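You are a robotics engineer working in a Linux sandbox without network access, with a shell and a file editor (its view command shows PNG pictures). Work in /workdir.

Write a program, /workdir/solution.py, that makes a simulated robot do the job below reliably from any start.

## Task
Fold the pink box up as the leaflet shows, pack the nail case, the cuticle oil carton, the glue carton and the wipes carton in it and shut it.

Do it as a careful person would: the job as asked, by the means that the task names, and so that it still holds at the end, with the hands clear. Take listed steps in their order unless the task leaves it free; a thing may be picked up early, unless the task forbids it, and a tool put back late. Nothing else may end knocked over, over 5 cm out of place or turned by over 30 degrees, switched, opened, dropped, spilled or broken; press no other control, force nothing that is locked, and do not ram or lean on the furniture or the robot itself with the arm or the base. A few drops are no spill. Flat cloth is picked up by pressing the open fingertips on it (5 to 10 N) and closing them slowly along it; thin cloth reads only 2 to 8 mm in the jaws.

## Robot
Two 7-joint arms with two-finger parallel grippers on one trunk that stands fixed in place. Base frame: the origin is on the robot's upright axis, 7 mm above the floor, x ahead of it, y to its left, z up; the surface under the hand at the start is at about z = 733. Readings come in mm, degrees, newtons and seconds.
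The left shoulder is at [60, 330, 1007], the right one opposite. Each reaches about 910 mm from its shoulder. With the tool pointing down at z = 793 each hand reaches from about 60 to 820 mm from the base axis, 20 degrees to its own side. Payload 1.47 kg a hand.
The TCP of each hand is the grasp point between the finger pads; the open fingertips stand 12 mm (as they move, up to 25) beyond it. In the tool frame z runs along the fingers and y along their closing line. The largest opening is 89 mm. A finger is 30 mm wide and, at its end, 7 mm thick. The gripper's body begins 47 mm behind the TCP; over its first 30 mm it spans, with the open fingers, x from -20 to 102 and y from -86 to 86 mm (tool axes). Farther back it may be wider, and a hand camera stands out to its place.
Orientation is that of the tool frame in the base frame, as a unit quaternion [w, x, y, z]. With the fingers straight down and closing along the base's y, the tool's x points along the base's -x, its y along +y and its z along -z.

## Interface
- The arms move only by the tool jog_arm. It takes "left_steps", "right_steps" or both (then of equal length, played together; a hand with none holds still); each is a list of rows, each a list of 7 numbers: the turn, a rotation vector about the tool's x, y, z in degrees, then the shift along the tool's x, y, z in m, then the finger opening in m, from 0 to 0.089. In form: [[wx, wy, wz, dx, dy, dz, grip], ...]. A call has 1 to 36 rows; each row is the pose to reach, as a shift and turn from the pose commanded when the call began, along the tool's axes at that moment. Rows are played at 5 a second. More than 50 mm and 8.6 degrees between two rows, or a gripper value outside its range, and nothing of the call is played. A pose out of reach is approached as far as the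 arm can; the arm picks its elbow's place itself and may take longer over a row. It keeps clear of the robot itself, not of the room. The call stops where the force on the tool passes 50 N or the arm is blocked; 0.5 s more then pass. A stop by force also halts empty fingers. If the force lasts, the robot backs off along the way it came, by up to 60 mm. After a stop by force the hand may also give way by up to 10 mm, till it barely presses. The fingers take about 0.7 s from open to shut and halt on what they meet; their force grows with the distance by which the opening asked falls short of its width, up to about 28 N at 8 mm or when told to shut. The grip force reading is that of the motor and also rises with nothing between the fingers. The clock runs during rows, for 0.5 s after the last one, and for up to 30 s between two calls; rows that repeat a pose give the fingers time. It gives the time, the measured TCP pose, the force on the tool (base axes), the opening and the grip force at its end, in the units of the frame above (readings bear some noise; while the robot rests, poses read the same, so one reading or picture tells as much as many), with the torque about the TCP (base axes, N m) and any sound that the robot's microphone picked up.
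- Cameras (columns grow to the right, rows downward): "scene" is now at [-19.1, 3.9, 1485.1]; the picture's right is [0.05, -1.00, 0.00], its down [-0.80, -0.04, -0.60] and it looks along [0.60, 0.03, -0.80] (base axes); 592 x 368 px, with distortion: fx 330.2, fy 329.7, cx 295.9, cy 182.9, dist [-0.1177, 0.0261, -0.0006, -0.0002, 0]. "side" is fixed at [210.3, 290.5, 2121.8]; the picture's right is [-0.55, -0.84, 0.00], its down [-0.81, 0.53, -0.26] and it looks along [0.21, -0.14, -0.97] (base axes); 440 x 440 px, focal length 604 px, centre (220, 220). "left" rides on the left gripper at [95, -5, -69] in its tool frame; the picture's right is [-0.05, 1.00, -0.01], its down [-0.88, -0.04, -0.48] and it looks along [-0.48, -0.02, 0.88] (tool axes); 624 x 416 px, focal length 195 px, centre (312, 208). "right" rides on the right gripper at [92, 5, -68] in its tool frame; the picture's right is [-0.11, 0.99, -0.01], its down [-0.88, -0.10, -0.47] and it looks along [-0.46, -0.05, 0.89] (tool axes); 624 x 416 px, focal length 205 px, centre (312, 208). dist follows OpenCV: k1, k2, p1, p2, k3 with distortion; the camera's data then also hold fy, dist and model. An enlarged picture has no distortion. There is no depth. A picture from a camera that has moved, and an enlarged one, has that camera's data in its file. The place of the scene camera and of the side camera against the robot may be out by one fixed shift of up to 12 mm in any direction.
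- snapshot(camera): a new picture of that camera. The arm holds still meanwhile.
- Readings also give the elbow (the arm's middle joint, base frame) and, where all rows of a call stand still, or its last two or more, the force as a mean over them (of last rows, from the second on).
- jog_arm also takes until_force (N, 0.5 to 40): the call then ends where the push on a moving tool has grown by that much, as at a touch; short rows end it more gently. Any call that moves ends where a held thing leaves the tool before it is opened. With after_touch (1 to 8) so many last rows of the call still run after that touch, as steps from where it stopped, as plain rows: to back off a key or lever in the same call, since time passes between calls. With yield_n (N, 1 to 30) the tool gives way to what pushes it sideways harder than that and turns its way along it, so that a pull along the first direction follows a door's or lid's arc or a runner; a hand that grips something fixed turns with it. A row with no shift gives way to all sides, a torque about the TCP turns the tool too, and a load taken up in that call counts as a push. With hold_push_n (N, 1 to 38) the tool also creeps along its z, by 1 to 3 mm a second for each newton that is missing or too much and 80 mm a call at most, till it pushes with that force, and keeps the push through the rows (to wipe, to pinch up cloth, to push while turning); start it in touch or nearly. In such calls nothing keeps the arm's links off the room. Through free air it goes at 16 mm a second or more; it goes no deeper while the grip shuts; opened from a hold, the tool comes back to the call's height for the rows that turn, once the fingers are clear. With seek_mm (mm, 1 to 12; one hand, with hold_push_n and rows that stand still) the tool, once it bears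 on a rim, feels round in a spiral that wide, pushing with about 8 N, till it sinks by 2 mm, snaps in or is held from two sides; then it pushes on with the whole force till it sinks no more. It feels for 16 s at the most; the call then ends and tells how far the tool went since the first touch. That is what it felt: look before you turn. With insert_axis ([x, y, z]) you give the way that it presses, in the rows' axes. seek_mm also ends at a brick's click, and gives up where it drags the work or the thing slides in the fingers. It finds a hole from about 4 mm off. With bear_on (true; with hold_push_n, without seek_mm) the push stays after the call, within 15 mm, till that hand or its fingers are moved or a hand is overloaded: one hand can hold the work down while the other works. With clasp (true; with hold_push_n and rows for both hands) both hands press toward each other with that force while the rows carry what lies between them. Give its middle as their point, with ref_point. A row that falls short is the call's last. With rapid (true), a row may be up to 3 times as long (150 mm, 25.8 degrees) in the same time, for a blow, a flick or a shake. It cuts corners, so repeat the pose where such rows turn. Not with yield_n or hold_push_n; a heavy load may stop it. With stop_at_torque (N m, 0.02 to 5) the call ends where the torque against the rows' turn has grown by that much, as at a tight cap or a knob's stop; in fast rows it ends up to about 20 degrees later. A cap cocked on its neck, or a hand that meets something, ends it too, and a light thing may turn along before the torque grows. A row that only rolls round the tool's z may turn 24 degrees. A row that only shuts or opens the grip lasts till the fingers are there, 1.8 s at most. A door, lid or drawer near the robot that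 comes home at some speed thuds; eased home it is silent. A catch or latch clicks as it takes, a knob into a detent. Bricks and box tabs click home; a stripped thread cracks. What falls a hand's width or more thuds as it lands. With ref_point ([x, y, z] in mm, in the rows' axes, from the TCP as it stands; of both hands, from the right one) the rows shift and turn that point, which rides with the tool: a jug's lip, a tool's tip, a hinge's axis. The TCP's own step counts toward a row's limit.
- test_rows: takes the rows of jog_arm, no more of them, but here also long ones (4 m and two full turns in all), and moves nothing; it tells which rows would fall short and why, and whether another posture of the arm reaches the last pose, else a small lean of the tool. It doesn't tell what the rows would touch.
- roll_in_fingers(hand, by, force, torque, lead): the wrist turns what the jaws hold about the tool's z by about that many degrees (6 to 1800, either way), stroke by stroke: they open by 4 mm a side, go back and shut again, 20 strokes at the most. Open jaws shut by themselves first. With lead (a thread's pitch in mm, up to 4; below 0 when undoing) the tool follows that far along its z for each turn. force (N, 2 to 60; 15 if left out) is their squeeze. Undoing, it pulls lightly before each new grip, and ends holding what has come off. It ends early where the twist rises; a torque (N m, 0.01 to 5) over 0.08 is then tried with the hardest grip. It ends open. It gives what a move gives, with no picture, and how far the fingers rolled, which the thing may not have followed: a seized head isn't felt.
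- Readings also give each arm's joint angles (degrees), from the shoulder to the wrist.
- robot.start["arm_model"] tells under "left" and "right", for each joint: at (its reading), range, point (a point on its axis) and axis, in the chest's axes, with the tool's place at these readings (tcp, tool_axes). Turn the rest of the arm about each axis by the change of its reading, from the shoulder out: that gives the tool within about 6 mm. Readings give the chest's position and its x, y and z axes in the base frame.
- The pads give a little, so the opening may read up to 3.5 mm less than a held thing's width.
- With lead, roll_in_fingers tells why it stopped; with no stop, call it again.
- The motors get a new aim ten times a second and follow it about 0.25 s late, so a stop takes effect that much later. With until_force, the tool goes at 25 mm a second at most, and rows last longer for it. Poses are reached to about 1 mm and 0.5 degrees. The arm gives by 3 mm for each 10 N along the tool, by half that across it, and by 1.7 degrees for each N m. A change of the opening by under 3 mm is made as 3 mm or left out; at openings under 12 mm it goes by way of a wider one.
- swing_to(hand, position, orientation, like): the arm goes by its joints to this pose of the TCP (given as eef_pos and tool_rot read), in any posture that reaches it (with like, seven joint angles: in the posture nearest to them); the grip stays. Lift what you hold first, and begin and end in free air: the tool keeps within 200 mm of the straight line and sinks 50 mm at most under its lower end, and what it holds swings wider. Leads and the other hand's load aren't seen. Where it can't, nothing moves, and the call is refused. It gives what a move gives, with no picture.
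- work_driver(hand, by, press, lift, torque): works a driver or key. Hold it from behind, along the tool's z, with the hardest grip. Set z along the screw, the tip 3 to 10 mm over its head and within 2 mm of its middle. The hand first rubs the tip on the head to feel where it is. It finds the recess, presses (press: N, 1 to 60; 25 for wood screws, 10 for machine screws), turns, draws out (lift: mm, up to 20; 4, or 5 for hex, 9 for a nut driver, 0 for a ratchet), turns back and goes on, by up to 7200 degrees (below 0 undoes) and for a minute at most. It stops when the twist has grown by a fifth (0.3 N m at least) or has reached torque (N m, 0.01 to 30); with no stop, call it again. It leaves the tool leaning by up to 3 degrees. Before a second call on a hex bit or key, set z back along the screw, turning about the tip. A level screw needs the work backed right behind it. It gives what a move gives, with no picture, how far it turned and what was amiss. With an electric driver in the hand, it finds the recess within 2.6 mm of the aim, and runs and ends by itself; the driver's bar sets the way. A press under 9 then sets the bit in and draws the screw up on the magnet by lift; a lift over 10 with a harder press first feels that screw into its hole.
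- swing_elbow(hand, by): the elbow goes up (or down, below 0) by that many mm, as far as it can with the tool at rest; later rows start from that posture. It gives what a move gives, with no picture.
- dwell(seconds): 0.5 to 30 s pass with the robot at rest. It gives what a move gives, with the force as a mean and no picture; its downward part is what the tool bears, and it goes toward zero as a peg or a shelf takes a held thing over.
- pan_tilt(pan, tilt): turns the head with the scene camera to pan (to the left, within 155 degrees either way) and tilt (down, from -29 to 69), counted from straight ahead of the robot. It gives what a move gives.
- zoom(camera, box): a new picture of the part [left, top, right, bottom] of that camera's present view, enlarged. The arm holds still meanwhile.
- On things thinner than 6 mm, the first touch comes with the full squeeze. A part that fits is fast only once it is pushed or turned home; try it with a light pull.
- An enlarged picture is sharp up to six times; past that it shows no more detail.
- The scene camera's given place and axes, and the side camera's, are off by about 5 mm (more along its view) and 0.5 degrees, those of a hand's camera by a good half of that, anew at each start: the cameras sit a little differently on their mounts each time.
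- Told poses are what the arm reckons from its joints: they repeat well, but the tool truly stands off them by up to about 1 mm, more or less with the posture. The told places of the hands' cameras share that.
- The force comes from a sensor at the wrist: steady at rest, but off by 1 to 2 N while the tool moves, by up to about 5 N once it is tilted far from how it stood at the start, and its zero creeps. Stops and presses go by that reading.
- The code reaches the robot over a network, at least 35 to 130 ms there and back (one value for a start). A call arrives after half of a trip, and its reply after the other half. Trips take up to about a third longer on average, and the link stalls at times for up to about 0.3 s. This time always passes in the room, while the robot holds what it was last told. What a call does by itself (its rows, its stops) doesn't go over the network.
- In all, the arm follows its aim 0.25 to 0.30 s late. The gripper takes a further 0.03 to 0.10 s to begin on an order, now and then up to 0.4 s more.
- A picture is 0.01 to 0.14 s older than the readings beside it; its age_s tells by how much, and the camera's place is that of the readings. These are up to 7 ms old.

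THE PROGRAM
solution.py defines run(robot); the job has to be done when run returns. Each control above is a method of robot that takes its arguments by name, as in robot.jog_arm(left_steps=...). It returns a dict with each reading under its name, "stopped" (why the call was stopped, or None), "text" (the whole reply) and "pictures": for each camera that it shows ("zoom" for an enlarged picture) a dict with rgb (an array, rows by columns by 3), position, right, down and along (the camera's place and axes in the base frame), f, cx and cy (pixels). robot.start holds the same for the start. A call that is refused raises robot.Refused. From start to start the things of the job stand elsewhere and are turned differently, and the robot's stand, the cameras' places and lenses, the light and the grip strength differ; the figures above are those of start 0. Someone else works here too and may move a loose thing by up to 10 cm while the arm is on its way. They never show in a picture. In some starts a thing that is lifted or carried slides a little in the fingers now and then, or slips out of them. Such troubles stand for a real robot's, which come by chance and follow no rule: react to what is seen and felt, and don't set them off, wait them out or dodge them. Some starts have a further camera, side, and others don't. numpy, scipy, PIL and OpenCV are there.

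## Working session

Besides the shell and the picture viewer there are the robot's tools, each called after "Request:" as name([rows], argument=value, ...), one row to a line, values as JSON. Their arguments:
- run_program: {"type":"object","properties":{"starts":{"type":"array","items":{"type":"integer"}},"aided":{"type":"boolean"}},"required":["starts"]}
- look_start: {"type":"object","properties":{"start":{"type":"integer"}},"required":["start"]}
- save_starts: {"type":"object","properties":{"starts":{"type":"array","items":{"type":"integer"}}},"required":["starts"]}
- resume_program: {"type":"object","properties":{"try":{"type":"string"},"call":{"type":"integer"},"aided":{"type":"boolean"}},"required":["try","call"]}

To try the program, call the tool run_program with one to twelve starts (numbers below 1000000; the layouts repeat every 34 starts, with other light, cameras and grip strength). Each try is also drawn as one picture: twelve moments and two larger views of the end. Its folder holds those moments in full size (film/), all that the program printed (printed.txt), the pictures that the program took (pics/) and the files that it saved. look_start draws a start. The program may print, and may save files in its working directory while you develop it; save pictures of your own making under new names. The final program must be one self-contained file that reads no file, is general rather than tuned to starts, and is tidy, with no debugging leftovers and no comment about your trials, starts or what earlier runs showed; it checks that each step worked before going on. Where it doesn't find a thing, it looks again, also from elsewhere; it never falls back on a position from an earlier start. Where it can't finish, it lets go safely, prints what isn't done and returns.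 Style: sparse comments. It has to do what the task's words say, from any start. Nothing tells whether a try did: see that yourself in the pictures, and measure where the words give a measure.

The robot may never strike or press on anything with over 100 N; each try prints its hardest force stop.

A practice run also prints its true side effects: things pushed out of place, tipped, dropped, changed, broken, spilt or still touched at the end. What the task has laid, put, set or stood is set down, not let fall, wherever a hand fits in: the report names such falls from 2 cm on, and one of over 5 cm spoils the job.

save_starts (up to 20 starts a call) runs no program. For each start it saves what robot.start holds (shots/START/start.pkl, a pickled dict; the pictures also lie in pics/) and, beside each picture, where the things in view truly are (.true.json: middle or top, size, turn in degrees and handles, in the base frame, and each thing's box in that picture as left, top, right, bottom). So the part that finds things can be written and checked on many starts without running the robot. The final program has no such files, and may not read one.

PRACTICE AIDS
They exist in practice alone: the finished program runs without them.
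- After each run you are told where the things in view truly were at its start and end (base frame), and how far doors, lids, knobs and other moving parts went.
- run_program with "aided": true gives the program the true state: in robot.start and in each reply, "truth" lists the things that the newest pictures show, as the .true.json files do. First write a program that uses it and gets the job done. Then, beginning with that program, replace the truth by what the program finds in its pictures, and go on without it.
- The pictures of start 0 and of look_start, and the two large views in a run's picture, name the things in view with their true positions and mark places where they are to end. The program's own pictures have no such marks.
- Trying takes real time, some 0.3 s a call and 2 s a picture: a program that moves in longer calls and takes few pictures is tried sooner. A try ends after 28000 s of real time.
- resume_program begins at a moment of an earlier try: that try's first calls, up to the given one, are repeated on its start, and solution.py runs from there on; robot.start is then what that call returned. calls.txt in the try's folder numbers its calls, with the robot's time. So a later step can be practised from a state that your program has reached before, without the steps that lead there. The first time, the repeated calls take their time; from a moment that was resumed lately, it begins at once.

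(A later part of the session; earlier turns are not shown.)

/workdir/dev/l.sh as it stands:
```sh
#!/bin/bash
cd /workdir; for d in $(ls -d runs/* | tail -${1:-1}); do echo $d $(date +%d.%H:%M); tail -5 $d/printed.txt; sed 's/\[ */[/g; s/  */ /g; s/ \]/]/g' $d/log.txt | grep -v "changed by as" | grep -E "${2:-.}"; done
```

Request:
run_program(starts=[9,27], aided=true)

```text
start 9: the program ran to its end; ended at 378 s after 211 calls; force stops 1, the hardest at 50 N; side effects: none; picture: runs/059_start9/film.png
truly, at the start (base frame, mm): pink box middle [499.0, 432.0, 734.0], turned 11.0 degrees; nail case middle [644.0, -21.0, 747.0], turned 129.0 degrees; pink box inside top [498.0, 433.0, 736.0], turned 11.0 degrees; cuticle oil carton middle [595.0, 27.0, 748.0], turned -120.0 degrees; glue carton middle [549.0, 68.0, 747.0], turned -134.0 degrees; wipes carton middle [533.0, 129.0, 747.0], turned 179.0 degrees; order tray middle [587.0, 51.0, 738.0], turned 135.0 degrees; pink box front wall middle [520.0, 318.0, 734.0], turned to -0.0 degrees (shut 90.0, open 0.0); pink box right side middle [607.0, 452.0, 734.0], turned to 0.0 degrees (shut 90.0, open 0.0); pink box left side middle [390.0, 411.0, 734.0], turned to 0.0 degrees (shut 90.0, open 0.0); pink box wall top middle [526.0, 291.0, 734.0], turned to -0.0 degrees (shut 90.0, open 0.0); pink box back wall middle [477.0, 545.0, 734.0], turned to -0.0 degrees (shut 90.0, open 0.0); pink box right front ear middle [629.0, 337.0, 734.0], turned to -0.0 degrees (shut 90.0, open 0.0); pink box inner wall middle [531.0, 264.0, 734.0], turned to 0.0 degrees (shut 90.0, open 0.0); pink box left front ear middle [412.0, 295.0, 734.0], turned to -0.0 degrees (shut 90.0, open 0.0); pink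 box right back ear middle [586.0, 565.0, 734.0], turned to 0.0 degrees (shut 90.0, open 0.0)
truly, at the end (base frame, mm): pink box middle [418.0, 432.0, 735.0], turned 5.0 degrees; nail case middle [644.0, -21.0, 747.0], turned 129.0 degrees; pink box inside top [418.0, 434.0, 736.0], turned 5.0 degrees; cuticle oil carton middle [595.0, 27.0, 748.0], turned -120.0 degrees; glue carton middle [549.0, 68.0, 747.0], turned -134.0 degrees; wipes carton middle [533.0, 129.0, 747.0], turned 179.0 degrees; pink box inner wall middle [429.0, 315.0, 802.0], turned to 1.3 degrees (shut 90.0, open 0.0); pink box wall top middle [429.0, 311.0, 775.0], turned to 46.4 degrees (shut 90.0, open 0.0); pink box front wall middle [428.0, 325.0, 753.0], turned to 50.9 degrees (shut 90.0, open 0.0); pink box left front ear middle [368.0, 340.0, 759.0], turned to 92.4 degrees (shut 90.0, open 0.0); pink box right front ear middle [483.0, 350.0, 759.0], turned to 91.4 degrees (shut 90.0, open 0.0); pink box right back ear middle [469.0, 525.0, 759.0], turned to 91.5 degrees (shut 90.0, open 0.0); pink box left back ear middle [350.0, 513.0, 759.0], turned to 91.4 degrees (shut 90.0, open 0.0); pink box right side middle [504.0, 440.0, 759.0], turned to 89.7 degrees (shut 90.0, open 0.0); pink box left side middle [331.0, 424.0, 759.0], turned to 88.6 degrees (shut 90.0, open 0.0); pink box back wall middle [407.0, 547.0, 734.0], turned to -0.0 degrees (shut 90.0, open 0.0)
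truly, parts that move: pink box front wall turns from 90 (shut) to 0 (open) degrees: -0 at the start, -0.7 to 90.6 on the way, 50.9 at the end; pink box right side turns from 90 (shut) to 0 (open) degrees: 0 at the start, 0 to 156.6 on the way, 89.7 at the end; pink box left side turns from 90 (shut) to 0 (open) degrees: 0 at the start, 0 to 152.6 on the way, 88.6 at the end; pink box wall top turns from 90 (shut) to 0 (open) degrees: -0 at the start, -0.1 to 84.1 on the way, 46.4 at the end; pink box back wall turns from 90 (shut) to 0 (open) degrees: -0 at the start, -0 to 0.1 on the way, -0 at the end; pink box right front ear turns from 90 (shut) to 0 (open) degrees: -0 at the start, -64.8 to 160.4 on the way, 91.4 at the end; pink box inner wall turns from 90 (shut) to 0 (open) degrees: 0 at the start, 0 to 12.4 on the way, 1.3 at the end; pink box left front ear turns from 90 (shut) to 0 (open) degrees: -0 at the start, -52 to 160.3 on the way, 92.4 at the end

start 27: the program ran to its end; ended at 452 s after 280 calls; force stops 0; side effects: order box is still touched; picture: runs/059_start27/film.png
truly, at the start (base frame, mm): pink box middle [508.0, 245.0, 751.0], turned -152.0 degrees; nail case middle [466.0, -192.0, 763.0], turned 128.0 degrees; pink box inside top [509.0, 243.0, 753.0], turned -152.0 degrees; cuticle oil carton middle [540.0, -179.0, 766.0], turned 85.0 degrees; glue carton middle [593.0, -220.0, 764.0], turned 57.0 degrees; wipes carton middle [672.0, -194.0, 763.0], turned 75.0 degrees; pink box right side middle [410.0, 193.0, 751.0], turned to 0.0 degrees (shut 90.0, open 0.0); pink box right back ear middle [464.0, 91.0, 751.0], turned to 0.0 degrees (shut 90.0, open 0.0); order tray middle [561.0, -195.0,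 754.0], turned -7.0 degrees; pink box back wall middle [562.0, 142.0, 751.0], turned to -0.0 degrees (shut 90.0, open 0.0); pink box right front ear middle [356.0, 298.0, 751.0], turned to -0.0 degrees (shut 90.0, open 0.0); pink box right lid wing middle [525.0, -5.0, 751.0], turned to 0.0 degrees (shut 90.0, open 0.0); pink box front wall middle [455.0, 347.0, 751.0], turned to -0.0 degrees (shut 90.0, open 0.0); pink box lid middle [613.0, 44.0, 751.0], turned to 0.0 degrees (shut 90.0, open 0.0); pink box wall top middle [442.0, 372.0, 751.0], turned to -0.0 degrees (shut 90.0, open 0.0); pink box left side middle [606.0, 296.0, 751.0], turned to 0.0 degrees (shut 90.0, open 0.0)
truly, at the end (base frame, mm): pink box middle [556.0, 179.0, 751.0], turned -1.0 degrees; nail case middle [466.0, -192.0, 763.0], turned 128.0 degrees; pink box inside top [556.0, 181.0, 753.0], turned -1.0 degrees; cuticle oil carton middle [540.0, -179.0, 766.0], turned 85.0 degrees; glue carton middle [593.0, -220.0, 764.0], turned 57.0 degrees; wipes carton middle [672.0, -194.0, 763.0], turned 75.0 degrees; pink box back wall middle [557.0, 295.0, 751.0], turned to 0.0 degrees (shut 90.0, open 0.0); pink box left back ear middle [497.0, 267.0, 775.0], turned to 92.0 degrees (shut 90.0, open 0.0); pink box right back ear middle [616.0, 266.0, 775.0], turned to 91.4 degrees (shut 90.0, open 0.0); pink box left side middle [469.0, 180.0, 775.0], turned to 90.1 degrees (shut 90.0, open 0.0); pink box right side middle [642.0, 178.0, 775.0], turned to 90.0 degrees (shut 90.0, open 0.0); pink box wall top middle [554.0, 91.0, 800.0], turned to 80.9 degrees (shut 90.0, open 0.0); pink box inner wall middle [554.0, 94.0, 777.0], turned to 98.2 degrees (shut 90.0, open 0.0); pink box front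 wall middle [554.0, 87.0, 775.0], turned to 89.5 degrees (shut 90.0, open 0.0); pink box left front ear middle [497.0, 91.0, 775.0], turned to 89.6 degrees (shut 90.0, open 0.0); pink box right front ear middle [612.0, 90.0, 775.0], turned to 89.6 degrees (shut 90.0, open 0.0)
truly, parts that move: pink box right side turns from 90 (shut) to 0 (open) degrees: 0 at the start, 0 to 157.6 on the way, 90 at the end; pink box right back ear turns from 90 (shut) to 0 (open) degrees: 0 at the start, -68.3 to 160.1 on the way, 91.4 at the end; pink box back wall turns from 90 (shut) to 0 (open) degrees: -0 at the start, -0 to 0.1 on the way, 0 at the end; pink box right front ear turns from 90 (shut) to 0 (open) degrees: -0 at the start, -68.3 to 160.4 on the way, 89.6 at the end; pink box right lid wing turns from 90 (shut) to 0 (open) degrees: 0 at the start, 0 to 0.1 on the way, 0.1 at the end; pink box front wall turns from 90 (shut) to 0 (open) degrees: -0 at the start, -1.1 to 90.6 on the way, 89.5 at the end; pink box lid turns from 90 (shut) to 0 (open) degrees: 0 at the start, 0 to 0 on the way, -0 at the end; pink box wall top turns from 90 (shut) to 0 (open) degrees: -0 at the start, -0.1 to 86.5 on the way, 80.9 at the end
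```

```bash
cd /workdir && dev/l.sh 2
```

```text
runs/059_start27 04.15:47
== survey #0 t0
== slide #25 t26 507 244 -152
 look#39 [0.3 0.3 -0.2] 0.4 moved 53 sup 0.80 cpu 0.5 
 look#50 [0.4 0.4 -0.2] 0.1 moved 48 sup 0.83 cpu 0.6 
 look#61 [-0.1 1.5 -0.2] -0.2 moved 19 sup 0.87 cpu 0.5 
 look#65 [-0.2 1.5 -0.2] -0.1 moved 0 sup 0.89 cpu 0.2 
 look#69 [-0.7 1. -0.2] -0.2 moved 4 sup 0.88 cpu 0.2 
== side[-1] #69 t86 533 178 0
!! Trouble: the card's edge was not felt
 look#96 [0.2 1.4 -0.2] -0.2 moved 18 sup 0.80 cpu 0.5 
 look#100 [-0. 1.5 -0.2] -0.2 moved 0 sup 0.82 cpu 0.2 
 look#121 [-0.7 0.1 -0.2] 0.1 moved 9 sup 0.77 cpu 0.6 LS=19/19
!! Trouble: it stands at 19 degrees
 look#129 [-0.5 0.8 -0.2] -0.1 moved 4 sup 0.85 cpu 0.2 
 look#141 [-0.7 0.6 -0.2] -0.3 moved 1 sup 0.89 cpu 0.2 LS=91/90 LBE=-27/-26 LFE=-26/-26
== side[1] #141 t199
 look#161 [-0.5 0.3 -0.1] -0.1 moved 4 sup 0.92 cpu 0.5 RS=20/20
!! Trouble: it stands at 20 degrees
 look#181 [-0.6 0.1 -0.1] 0.1 moved 1 sup 0.91 cpu 0.2 RS=94/93 RBE=-37/-37 RFE=-37/-37
== ear[1, 1] #181 t278
 look#190 [0. 0.3 -0.1] 0.1 moved 1 sup 0.93 cpu 0.2 RBE=91/92
== ear[-1, 1] #190 t297
 look#199 [0.2 1. -0.1] 0.2 moved 1 sup 0.93 cpu 0.2 LBE=93/92
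== ear[-1, -1] #199 t316
 look#204 [-0.3 1.3 -0.1] 0.0 moved 1 sup 0.92 cpu 0.2 
 look#215 [0. 1. -0.1] -0.1 moved 0 sup 0.84 cpu 0.2 RBE=88/92 LFE=92/92
== ear[1, -1] #215 t344
 look#224 [-0.8 0.6 -1.1] 0.4 moved 2 sup 0.85 cpu 0.2 RBE=84/92 RFE=91/92
== front_wall #224 t362
 look#230 [-1.1 0.5 -1.1] 0.4 moved 0 sup 0.87 cpu 0.2 RBE=92/92
!! Trouble: the card's edge was not felt
 look#264 [-0.2 0.5 -0.1] 0.4 moved 1 sup 0.87 cpu 0.2 FW=14/13 WT=7/14 IW=8/0
 look#270 [-0.3 0.2 -0.1] 0.4 moved 0 sup 0.86 cpu 0.4 FW=52/50 WT=31/47 IW=18/2
== roll_over #270 t430
 look#280 [-1.1 0.9 -0.1] 0.3 moved 1 sup 0.67 cpu 0.6 FW=90/90 WT=69/81 IW=91/98
!! The box is folded, packed and shut.
runs/059_start9 04.15:47
== survey #0 t0
== slide #25 t29 499 431 10
 look#38 [-0.1 0.1 -0.8] 0.4 moved 13 sup 0.71 cpu 0.6 
== side[-1] #38 t43 416 388 5
 look#63 [-0.2 0.4 0.2] 0.1 moved 6 sup 0.86 cpu 0.6 LS=21/20
!! Trouble: it stands at 21 degrees
 look#83 [0.5 -0.9 0.2] 0.1 moved 1 sup 0.88 cpu 0.2 LS=91/91 LBE=-27/-27 LFE=-28/-27
== side[1] #83 t133
 look#101 [-0. -0.8 0.2] 0.0 moved 3 sup 0.92 cpu 0.6 RS=21/21
!! Trouble: it stands at 21 degrees
 look#121 [0.8 -0.5 0.3] 0.1 moved 0 sup 0.92 cpu 0.2 RS=93/93 RBE=-34/-34 RFE=-33/-34
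== ear[1, 1] #121 t211
 look#130 [0. 0.1 0.3] 0.2 moved 1 sup 0.84 cpu 0.2 RS=90/90 RBE=91/92
== ear[-1, 1] #130 t229
 look#139 [0.2 -0.2 0.3] 0.1 moved 0 sup 0.87 cpu 0.2 LBE=91/92
== ear[-1, -1] #139 t248
 look#155 [-0.2 -0.2 -0.7] -0.2 moved 1 sup 0.81 cpu 0.2 RBE=90/92 LFE=92/93
== ear[1, -1] #155 t277
 look#164 [0.3 0.5 -0.7] 0.3 moved 2 sup 0.84 cpu 0.2 RFE=91/92
== front_wall #164 t296
!! Trouble: the finger slipped off the card's edge
 look#199 [-0.2 0.6 0.3] 0.5 moved 1 sup 0.85 cpu 0.2 FW=17/16 WT=5/9 IW=4/0
 look#205 [-0.2 0.6 0.3] 0.5 moved 0 sup 0.82 cpu 0.9 FW=41/41 WT=21/46 IW=13/1
== roll_over #205 t364
 stopped: stopped in row 16 (left hand): the force on the tool passed its limit at 50 N (the readings are from after the stop); the commanded pose is now the measured one
!! Trouble: stopped in row 16 (left hand): the force on the tool passed its limit at 50 N (the readings are from after the stop); the commanded pose is now the measured one
!! Not done: roll the inner wall over
```

```bash
cd /workdir && wc -l src/* && cat src/1_motion.py
```

```text
  334 src/1_motion.py
  111 src/2_model.py
  164 src/3_vision.py
   79 src/4_eyes.py
  111 src/5_table.py
  343 src/7_fold.py
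   33 src/9_run.py
    7 src/dev_a.py
   37 src/dev_rec.py
    2 src/mk.sh
 1221 total
"""Fold the post box as the leaflet shows, pack the four items and shut it.

Lengths are in mm, angles in degrees and forces in N. The box frame has its origin on the
table under the middle of the base, u towards the far side wall and v towards the lid.
"""
import itertools
import re

import cv2
import numpy as np
from scipy import ndimage, optimize
from scipy.spatial.transform import Rotation

X, Y, Z = np.eye(3)
OPEN = 88.8
PAD = 15.0
NAIL = 4.2
WRIST = 245.0


class Failed(Exception):
    """A step did not work."""


def vec(*values):
    return np.array(values, float)


def norm(v):
    return np.linalg.norm(v, axis=-1)


def unit(v):
    return v / norm(v)[..., None]


def sincos(angle):
    return np.sin(np.radians(angle)), np.cos(np.radians(angle))


def heading(v):
    return np.degrees(np.arctan2(v[1], v[0]))


def wrap(angle, period=360):
    return (angle + period / 2) % period - period / 2


def rotvec(degrees):
    return cv2.Rodrigues(np.radians(degrees))[0]


def rot(axis, angle):
    return rotvec(unit(axis) * angle)


def turn_between(a, b):
    return Rotation.from_matrix(a.T @ b).as_rotvec(degrees=True)


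def frame(z, x):
    z = unit(z)
    x = unit(x - z * (x @ z))
    return np.column_stack([x, np.cross(z, x), z])


def grid(a, b):
    return np.stack(np.meshgrid(a, b, indexing='ij'), -1).astype(float)


def lifted(points, z):
    points = np.asarray(points, float)
    return np.concatenate([points, np.full(points.shape[:-1] + (1,), z)], -1)


def tip(opening):
    """How far the fingertips stand beyond the TCP."""
    return np.sqrt(55 ** 2 - (opening / 2 - 9) ** 2) - 29.9


def lowest(R):
    """From the TCP to the lowest point of the shut fingertips."""
    down = -np.sign(R[2]) * (abs(R[2]) > 0.03)
    return R @ vec(PAD * down[0], NAIL * down[1], tip(0))


# ---------------------------------------------------------------- arms

class Chain:
    """Kinematics of one arm."""

    GAINS = vec(1500, 1500, 1000, 1000, 1000, 800, 800)

    def __init__(self, start, name):
        model = start['arm_model'][name]
        chest, origin = np.array(start['chest axes']).T, vec(*start['chest position'])
        self.zero = vec(*model['at'])
        self.low, self.high = np.array(model['range']).T
        self.points = np.array(model['point']) @ chest.T + origin
        self.axes = unit(np.array(model['axis']) @ chest.T)
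        self.tcp = chest @ model['tcp'] + origin
        self.tool = Rotation.from_matrix(chest @ np.array(model['tool_axes']).T).as_matrix()
        self.shoulder = vec(*self.points[0, :2], self.points[1, 2])

    def forward(self, joints):
        R, shift, points, axes = np.eye(3), np.zeros(3), [], []
        for point, axis, angle in zip(self.points, self.axes, joints - self.zero):
            points.append(R @ point + shift)
            axes.append(R @ axis)
            R = R @ rotvec(axis * angle)
            shift = points[-1] - R @ point
        return R @ self.tcp + shift, R @ self.tool, np.array(points), np.array(axes)

    def descend(self, p, R, joints):
        for k in range(60):
            p0, R0, points, axes = self.forward(joints)
            error = np.r_[(p - p0) / 300, np.radians(R0 @ turn_between(R0, R))]
            J = np.vstack([np.cross(axes, p0 - points).T / 300, axes.T])
            inverse = J.T @ np.linalg.inv(J @ J.T + (1e-4 + 0.02 * error @ error) * np.eye(6))
            elbow_up = np.eye(7)[2] * np.radians(-0.2 * joints[2]) * (k < 50)
            step = inverse @ (error - J @ elbow_up) + elbow_up
            if norm(error) < 1e-3 and abs(step).max() < 2e-3:
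                break
            joints = joints + np.degrees(step) * min(1, 0.4 / abs(step).max())
            joints = np.clip(joints, self.low + 2, self.high - 2)
        return 1000 * norm(error) + abs(joints[2]) + 0.2 * abs(joints[4]), joints

    def solve(self, p, R):
        """Joint angles of the elbow-up posture at this pose."""
        base = heading(p - WRIST * R[:, 2] - self.shoulder) * self.axes[0, 2]
        tries = [self.descend(p, R, vec(base, 10, 0, 80, 0, 70, roll)) for roll in (0, -120, 120)]
        return min(tries, key=lambda t: t[0])[1]

    def stretch(self, p, R):
        """By how much the pose is beyond easy reach; below 0 within it."""
        arm = p - WRIST * R[:, 2] - self.shoulder
        return np.hypot(arm @ R[:, 2], norm(np.cross(arm, R[:, 2])) - 76) - 635

    def ease(self, p, R, *rest):
        """Lean the hand about its fingertips until the pose is within reach."""
        axis = np.cross(R[:, 2], p - WRIST * R[:, 2] - self.shoulder)
        for lean in range(41):
            leant = rot(axis, lean) @ R
            moved = p + 22 * (R - leant)[:, 2]
            if self.stretch(moved, leant) < 0:
                break
        return (moved, leant, *rest)

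    def compliance(self, joints):
        """How far the fingertips give for each newton."""
        p, R, points, axes = self.forward(joints)
        J = np.cross(axes, p + 20 * R[:, 2] - points).T
        return J @ np.diag(0.001 / self.GAINS) @ J.T + R @ np.diag([0.15, 0.15, 0.3]) @ R.T


class Hand:
    """One arm.

    A waypoint is (position, orientation, opening); what is left out stays as it is.
    A bare number between waypoints sets the length of the rows that follow.
    """

    def __init__(self, rig, name):
        self.rig, self.name = rig, name
        self.chain = Chain(rig.reply, name)
        self.aim = (self.pos, self.R, self.opening)
        self.press = None

    def read(self, key):
        return np.array(self.rig.reply[f'{self.name}_{key}'], float)

    @property
    def pos(self):
        return self.read('eef_pos')

    @property
    def R(self):
        return Rotation.from_quat(np.roll(self.read('tool_rot'), -1)).as_matrix()

    @property
    def opening(self):
        return float(self.read('opening'))

    @property
    def force(self):
        return self.read('mean force' if f'{self.name}_mean force' in self.rig.reply else 'wrist_force')

    @property
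    def give(self):
        return self.chain.compliance(self.read('joint angles'))

    def spheres(self):
        """The arm's rough shape, as rows of centre and radius."""
        joints = self.chain.forward(self.read('joint angles'))[2]
        p, (x, y, z), half = self.pos, self.R.T, self.opening / 2
        links = [(joints[0], joints[3], 70), (joints[3], joints[5], 70), (p - 90 * z, p - 260 * z, 50)]
        links += [(p + s * (half + 6) * y + 6 * z, p + s * (half + 18) * y - 45 * z, 19) for s in (-1, 1)]
        return np.vstack([lifted(np.linspace(a, b, 7), radius) for a, b, radius in links])

    def sync(self):
        self.aim = (self.pos, self.R, self.aim[2])

    def rows(self, way, turn=8.4):
        poses, last, step = [], self.aim, 40
        for point in way:
            if np.isscalar(point):
                step = point
                continue
            p, R, opening = (old if new is None else new for old, new in itertools.zip_longest(last, point))
            spin = turn_between(last[1], R)
            count = int(np.ceil(max(norm(p - last[0]) / step, norm(spin) / turn, 1) - 1e-6))
            for k in np.arange(1, count + 1) / count:
                poses.append((last[0] + k * (p - last[0]), last[1] @ rotvec(k * spin), opening))
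            last = poses[-1]
        return poses

    def move(self, *way, turn=8.4, **options):
        return self.rig.play({self: self.rows(way, turn)}, **options)

    def shift(self, by, step=25, **options):
        return self.move(step, (self.aim[0] + by,), **options)

    def route(self, p, R, opening=None):
        """A straight way to the pose that rolls the wrist within its range."""
        if norm(turn_between(self.aim[1], R)) < 60:
            return [(p, R, opening)]
        now, goal = self.read('joint angles'), self.chain.solve(p, R)
        halfway = self.chain.forward((now + goal) / 2)[1]
        halfway = frame(self.aim[1][:, 2] + R[:, 2], halfway[:, 0])
        return [((self.aim[0] + p) / 2, halfway, opening), (p, R, opening)]

    def fly(self, p, R, opening=None, over=0, **options):
        """Rise to the height `over`, cross and come down to the pose."""
        here = self.aim[0]
        way = [(vec(*here[:2], over),)] * int(here[2] < over - 1)
        way += self.route(vec(*p[:2], max(p[2], over)), R, opening)
        way = [(vec(*w[0][:2], max(w[0][2], over)), *w[1:]) for w in way]
        return self.move(*way, *[(), 25, (p,)] * int(p[2] < over - 1), **options)

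    def swing(self, p, R):
        self.rig.call('swing_to', hand=self.name, position=p.tolist(),
                      orientation=np.roll(Rotation.from_matrix(R).as_quat(), 1).tolist(),
                      like=self.chain.solve(p, R).tolist())
        self.sync()

    def bear_on(self, p, force):
        self.press = self.give @ Z * -force
        self.move(15, (p + 8 * Z,), (), 3, (p,), (), 5, (p + self.press,))
        self.move((), (), (), hold_push_n=force, bear_on=True, insert_axis=(-Z @ self.aim[1]).tolist())

    def let_go(self):
        if self.press is not None:
            press, self.press = self.press, None
            self.aim = (self.pos + press, *self.aim[1:])
            self.move(8, (self.pos - 0.1 * press,), (self.pos - 0.1 * press + 10 * Z,))
            self.sync()

    def meet_edge(self, p, out, push, depth):
        """Land beside a flat edge and push against it; tell how far from p it was felt.

        Where no table lies beside the edge, the finger goes `depth` below the table's level.
        """
        beside = p + 5 * out
        self.move(15, (beside + 8 * Z,), (beside + 4 * Z,))
        idle = self.force
        for below in (1, 2.2, 3.4):
            self.move(2, (beside - below * Z,))
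            landed = self.force[2] - idle[2] > 1.5
            if landed:
                break
        else:
            self.move(2, (beside - depth * Z,))
        give = self.give
        self.shift(-7.5 * out, 3)
        for _ in range(6):
            force = self.force - idle
            if force @ out > 0.88 * push:
                return self.aim[0] + give @ force - p
            rise = (force[2] - 2.5) * landed
            change = give @ (out * max(force @ out - push, -9) + Z * rise)
            self.shift(vec(*change[:2], min(change[2], give[2, 2] * rise)), 3)
        raise Failed("the card's edge was not felt")


class Rig:
    """The robot, its latest readings and its two hands."""

    def __init__(self, robot):
        self.robot, self.reply = robot, robot.start
        self.left, self.right = self.hands = Hand(self, 'left'), Hand(self, 'right')
        self.clicks = 0

    def call(self, control, **arguments):
        self.reply = getattr(self.robot, control)(**arguments)
        self.clicks += ''.join(re.findall('heard:.*', self.reply['text'])).count('click')
        return self.reply['stopped']

    def wait(self, seconds):
        self.call('dwell', seconds=seconds)

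    def play(self, poses, carrying=False, **options):
        """Play poses for one or both hands; tell whether a touch or a slip ended them."""
        total, done = max(map(len, poses.values())), 0
        while done < total:
            count, steps = min(36, total - done), {}
            for hand, rows in poses.items():
                p0, R0, _ = hand.aim
                rows = [rows[min(k, len(rows) - 1)] for k in range(done, done + count)]
                steps[hand.name + '_steps'] = [
                    np.r_[turn_between(R0, R), (p - p0) @ R0 / 1000, np.clip(opening, 0, 89) / 1000].tolist()
                    for p, R, opening in rows]
                hand.aim = rows[-1]
            why = self.call('jog_arm', **steps, **options)
            for hand in poses:
                if why or 'hold_push_n' in options:
                    hand.sync()
                elif norm(hand.aim[0] - hand.pos) > 12 + norm(hand.force):
                    hand.sync()
                    raise Failed(f'the {hand.name} arm fell short')
            if why and 'left the tool' in why:
                if carrying:
                    return True
                row = re.search(r'row (\d+)', why)
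                count = max(1, int(row.group(1)) - 1) if row else 1
            elif why and 'until_force' in options and 'its limit' not in why:
                return True
            elif why:
                raise Failed(why)
            done += count
        return False

    def together(self, left, right):
        self.play({self.left: self.left.rows(left), self.right: self.right.rows(right)})
```

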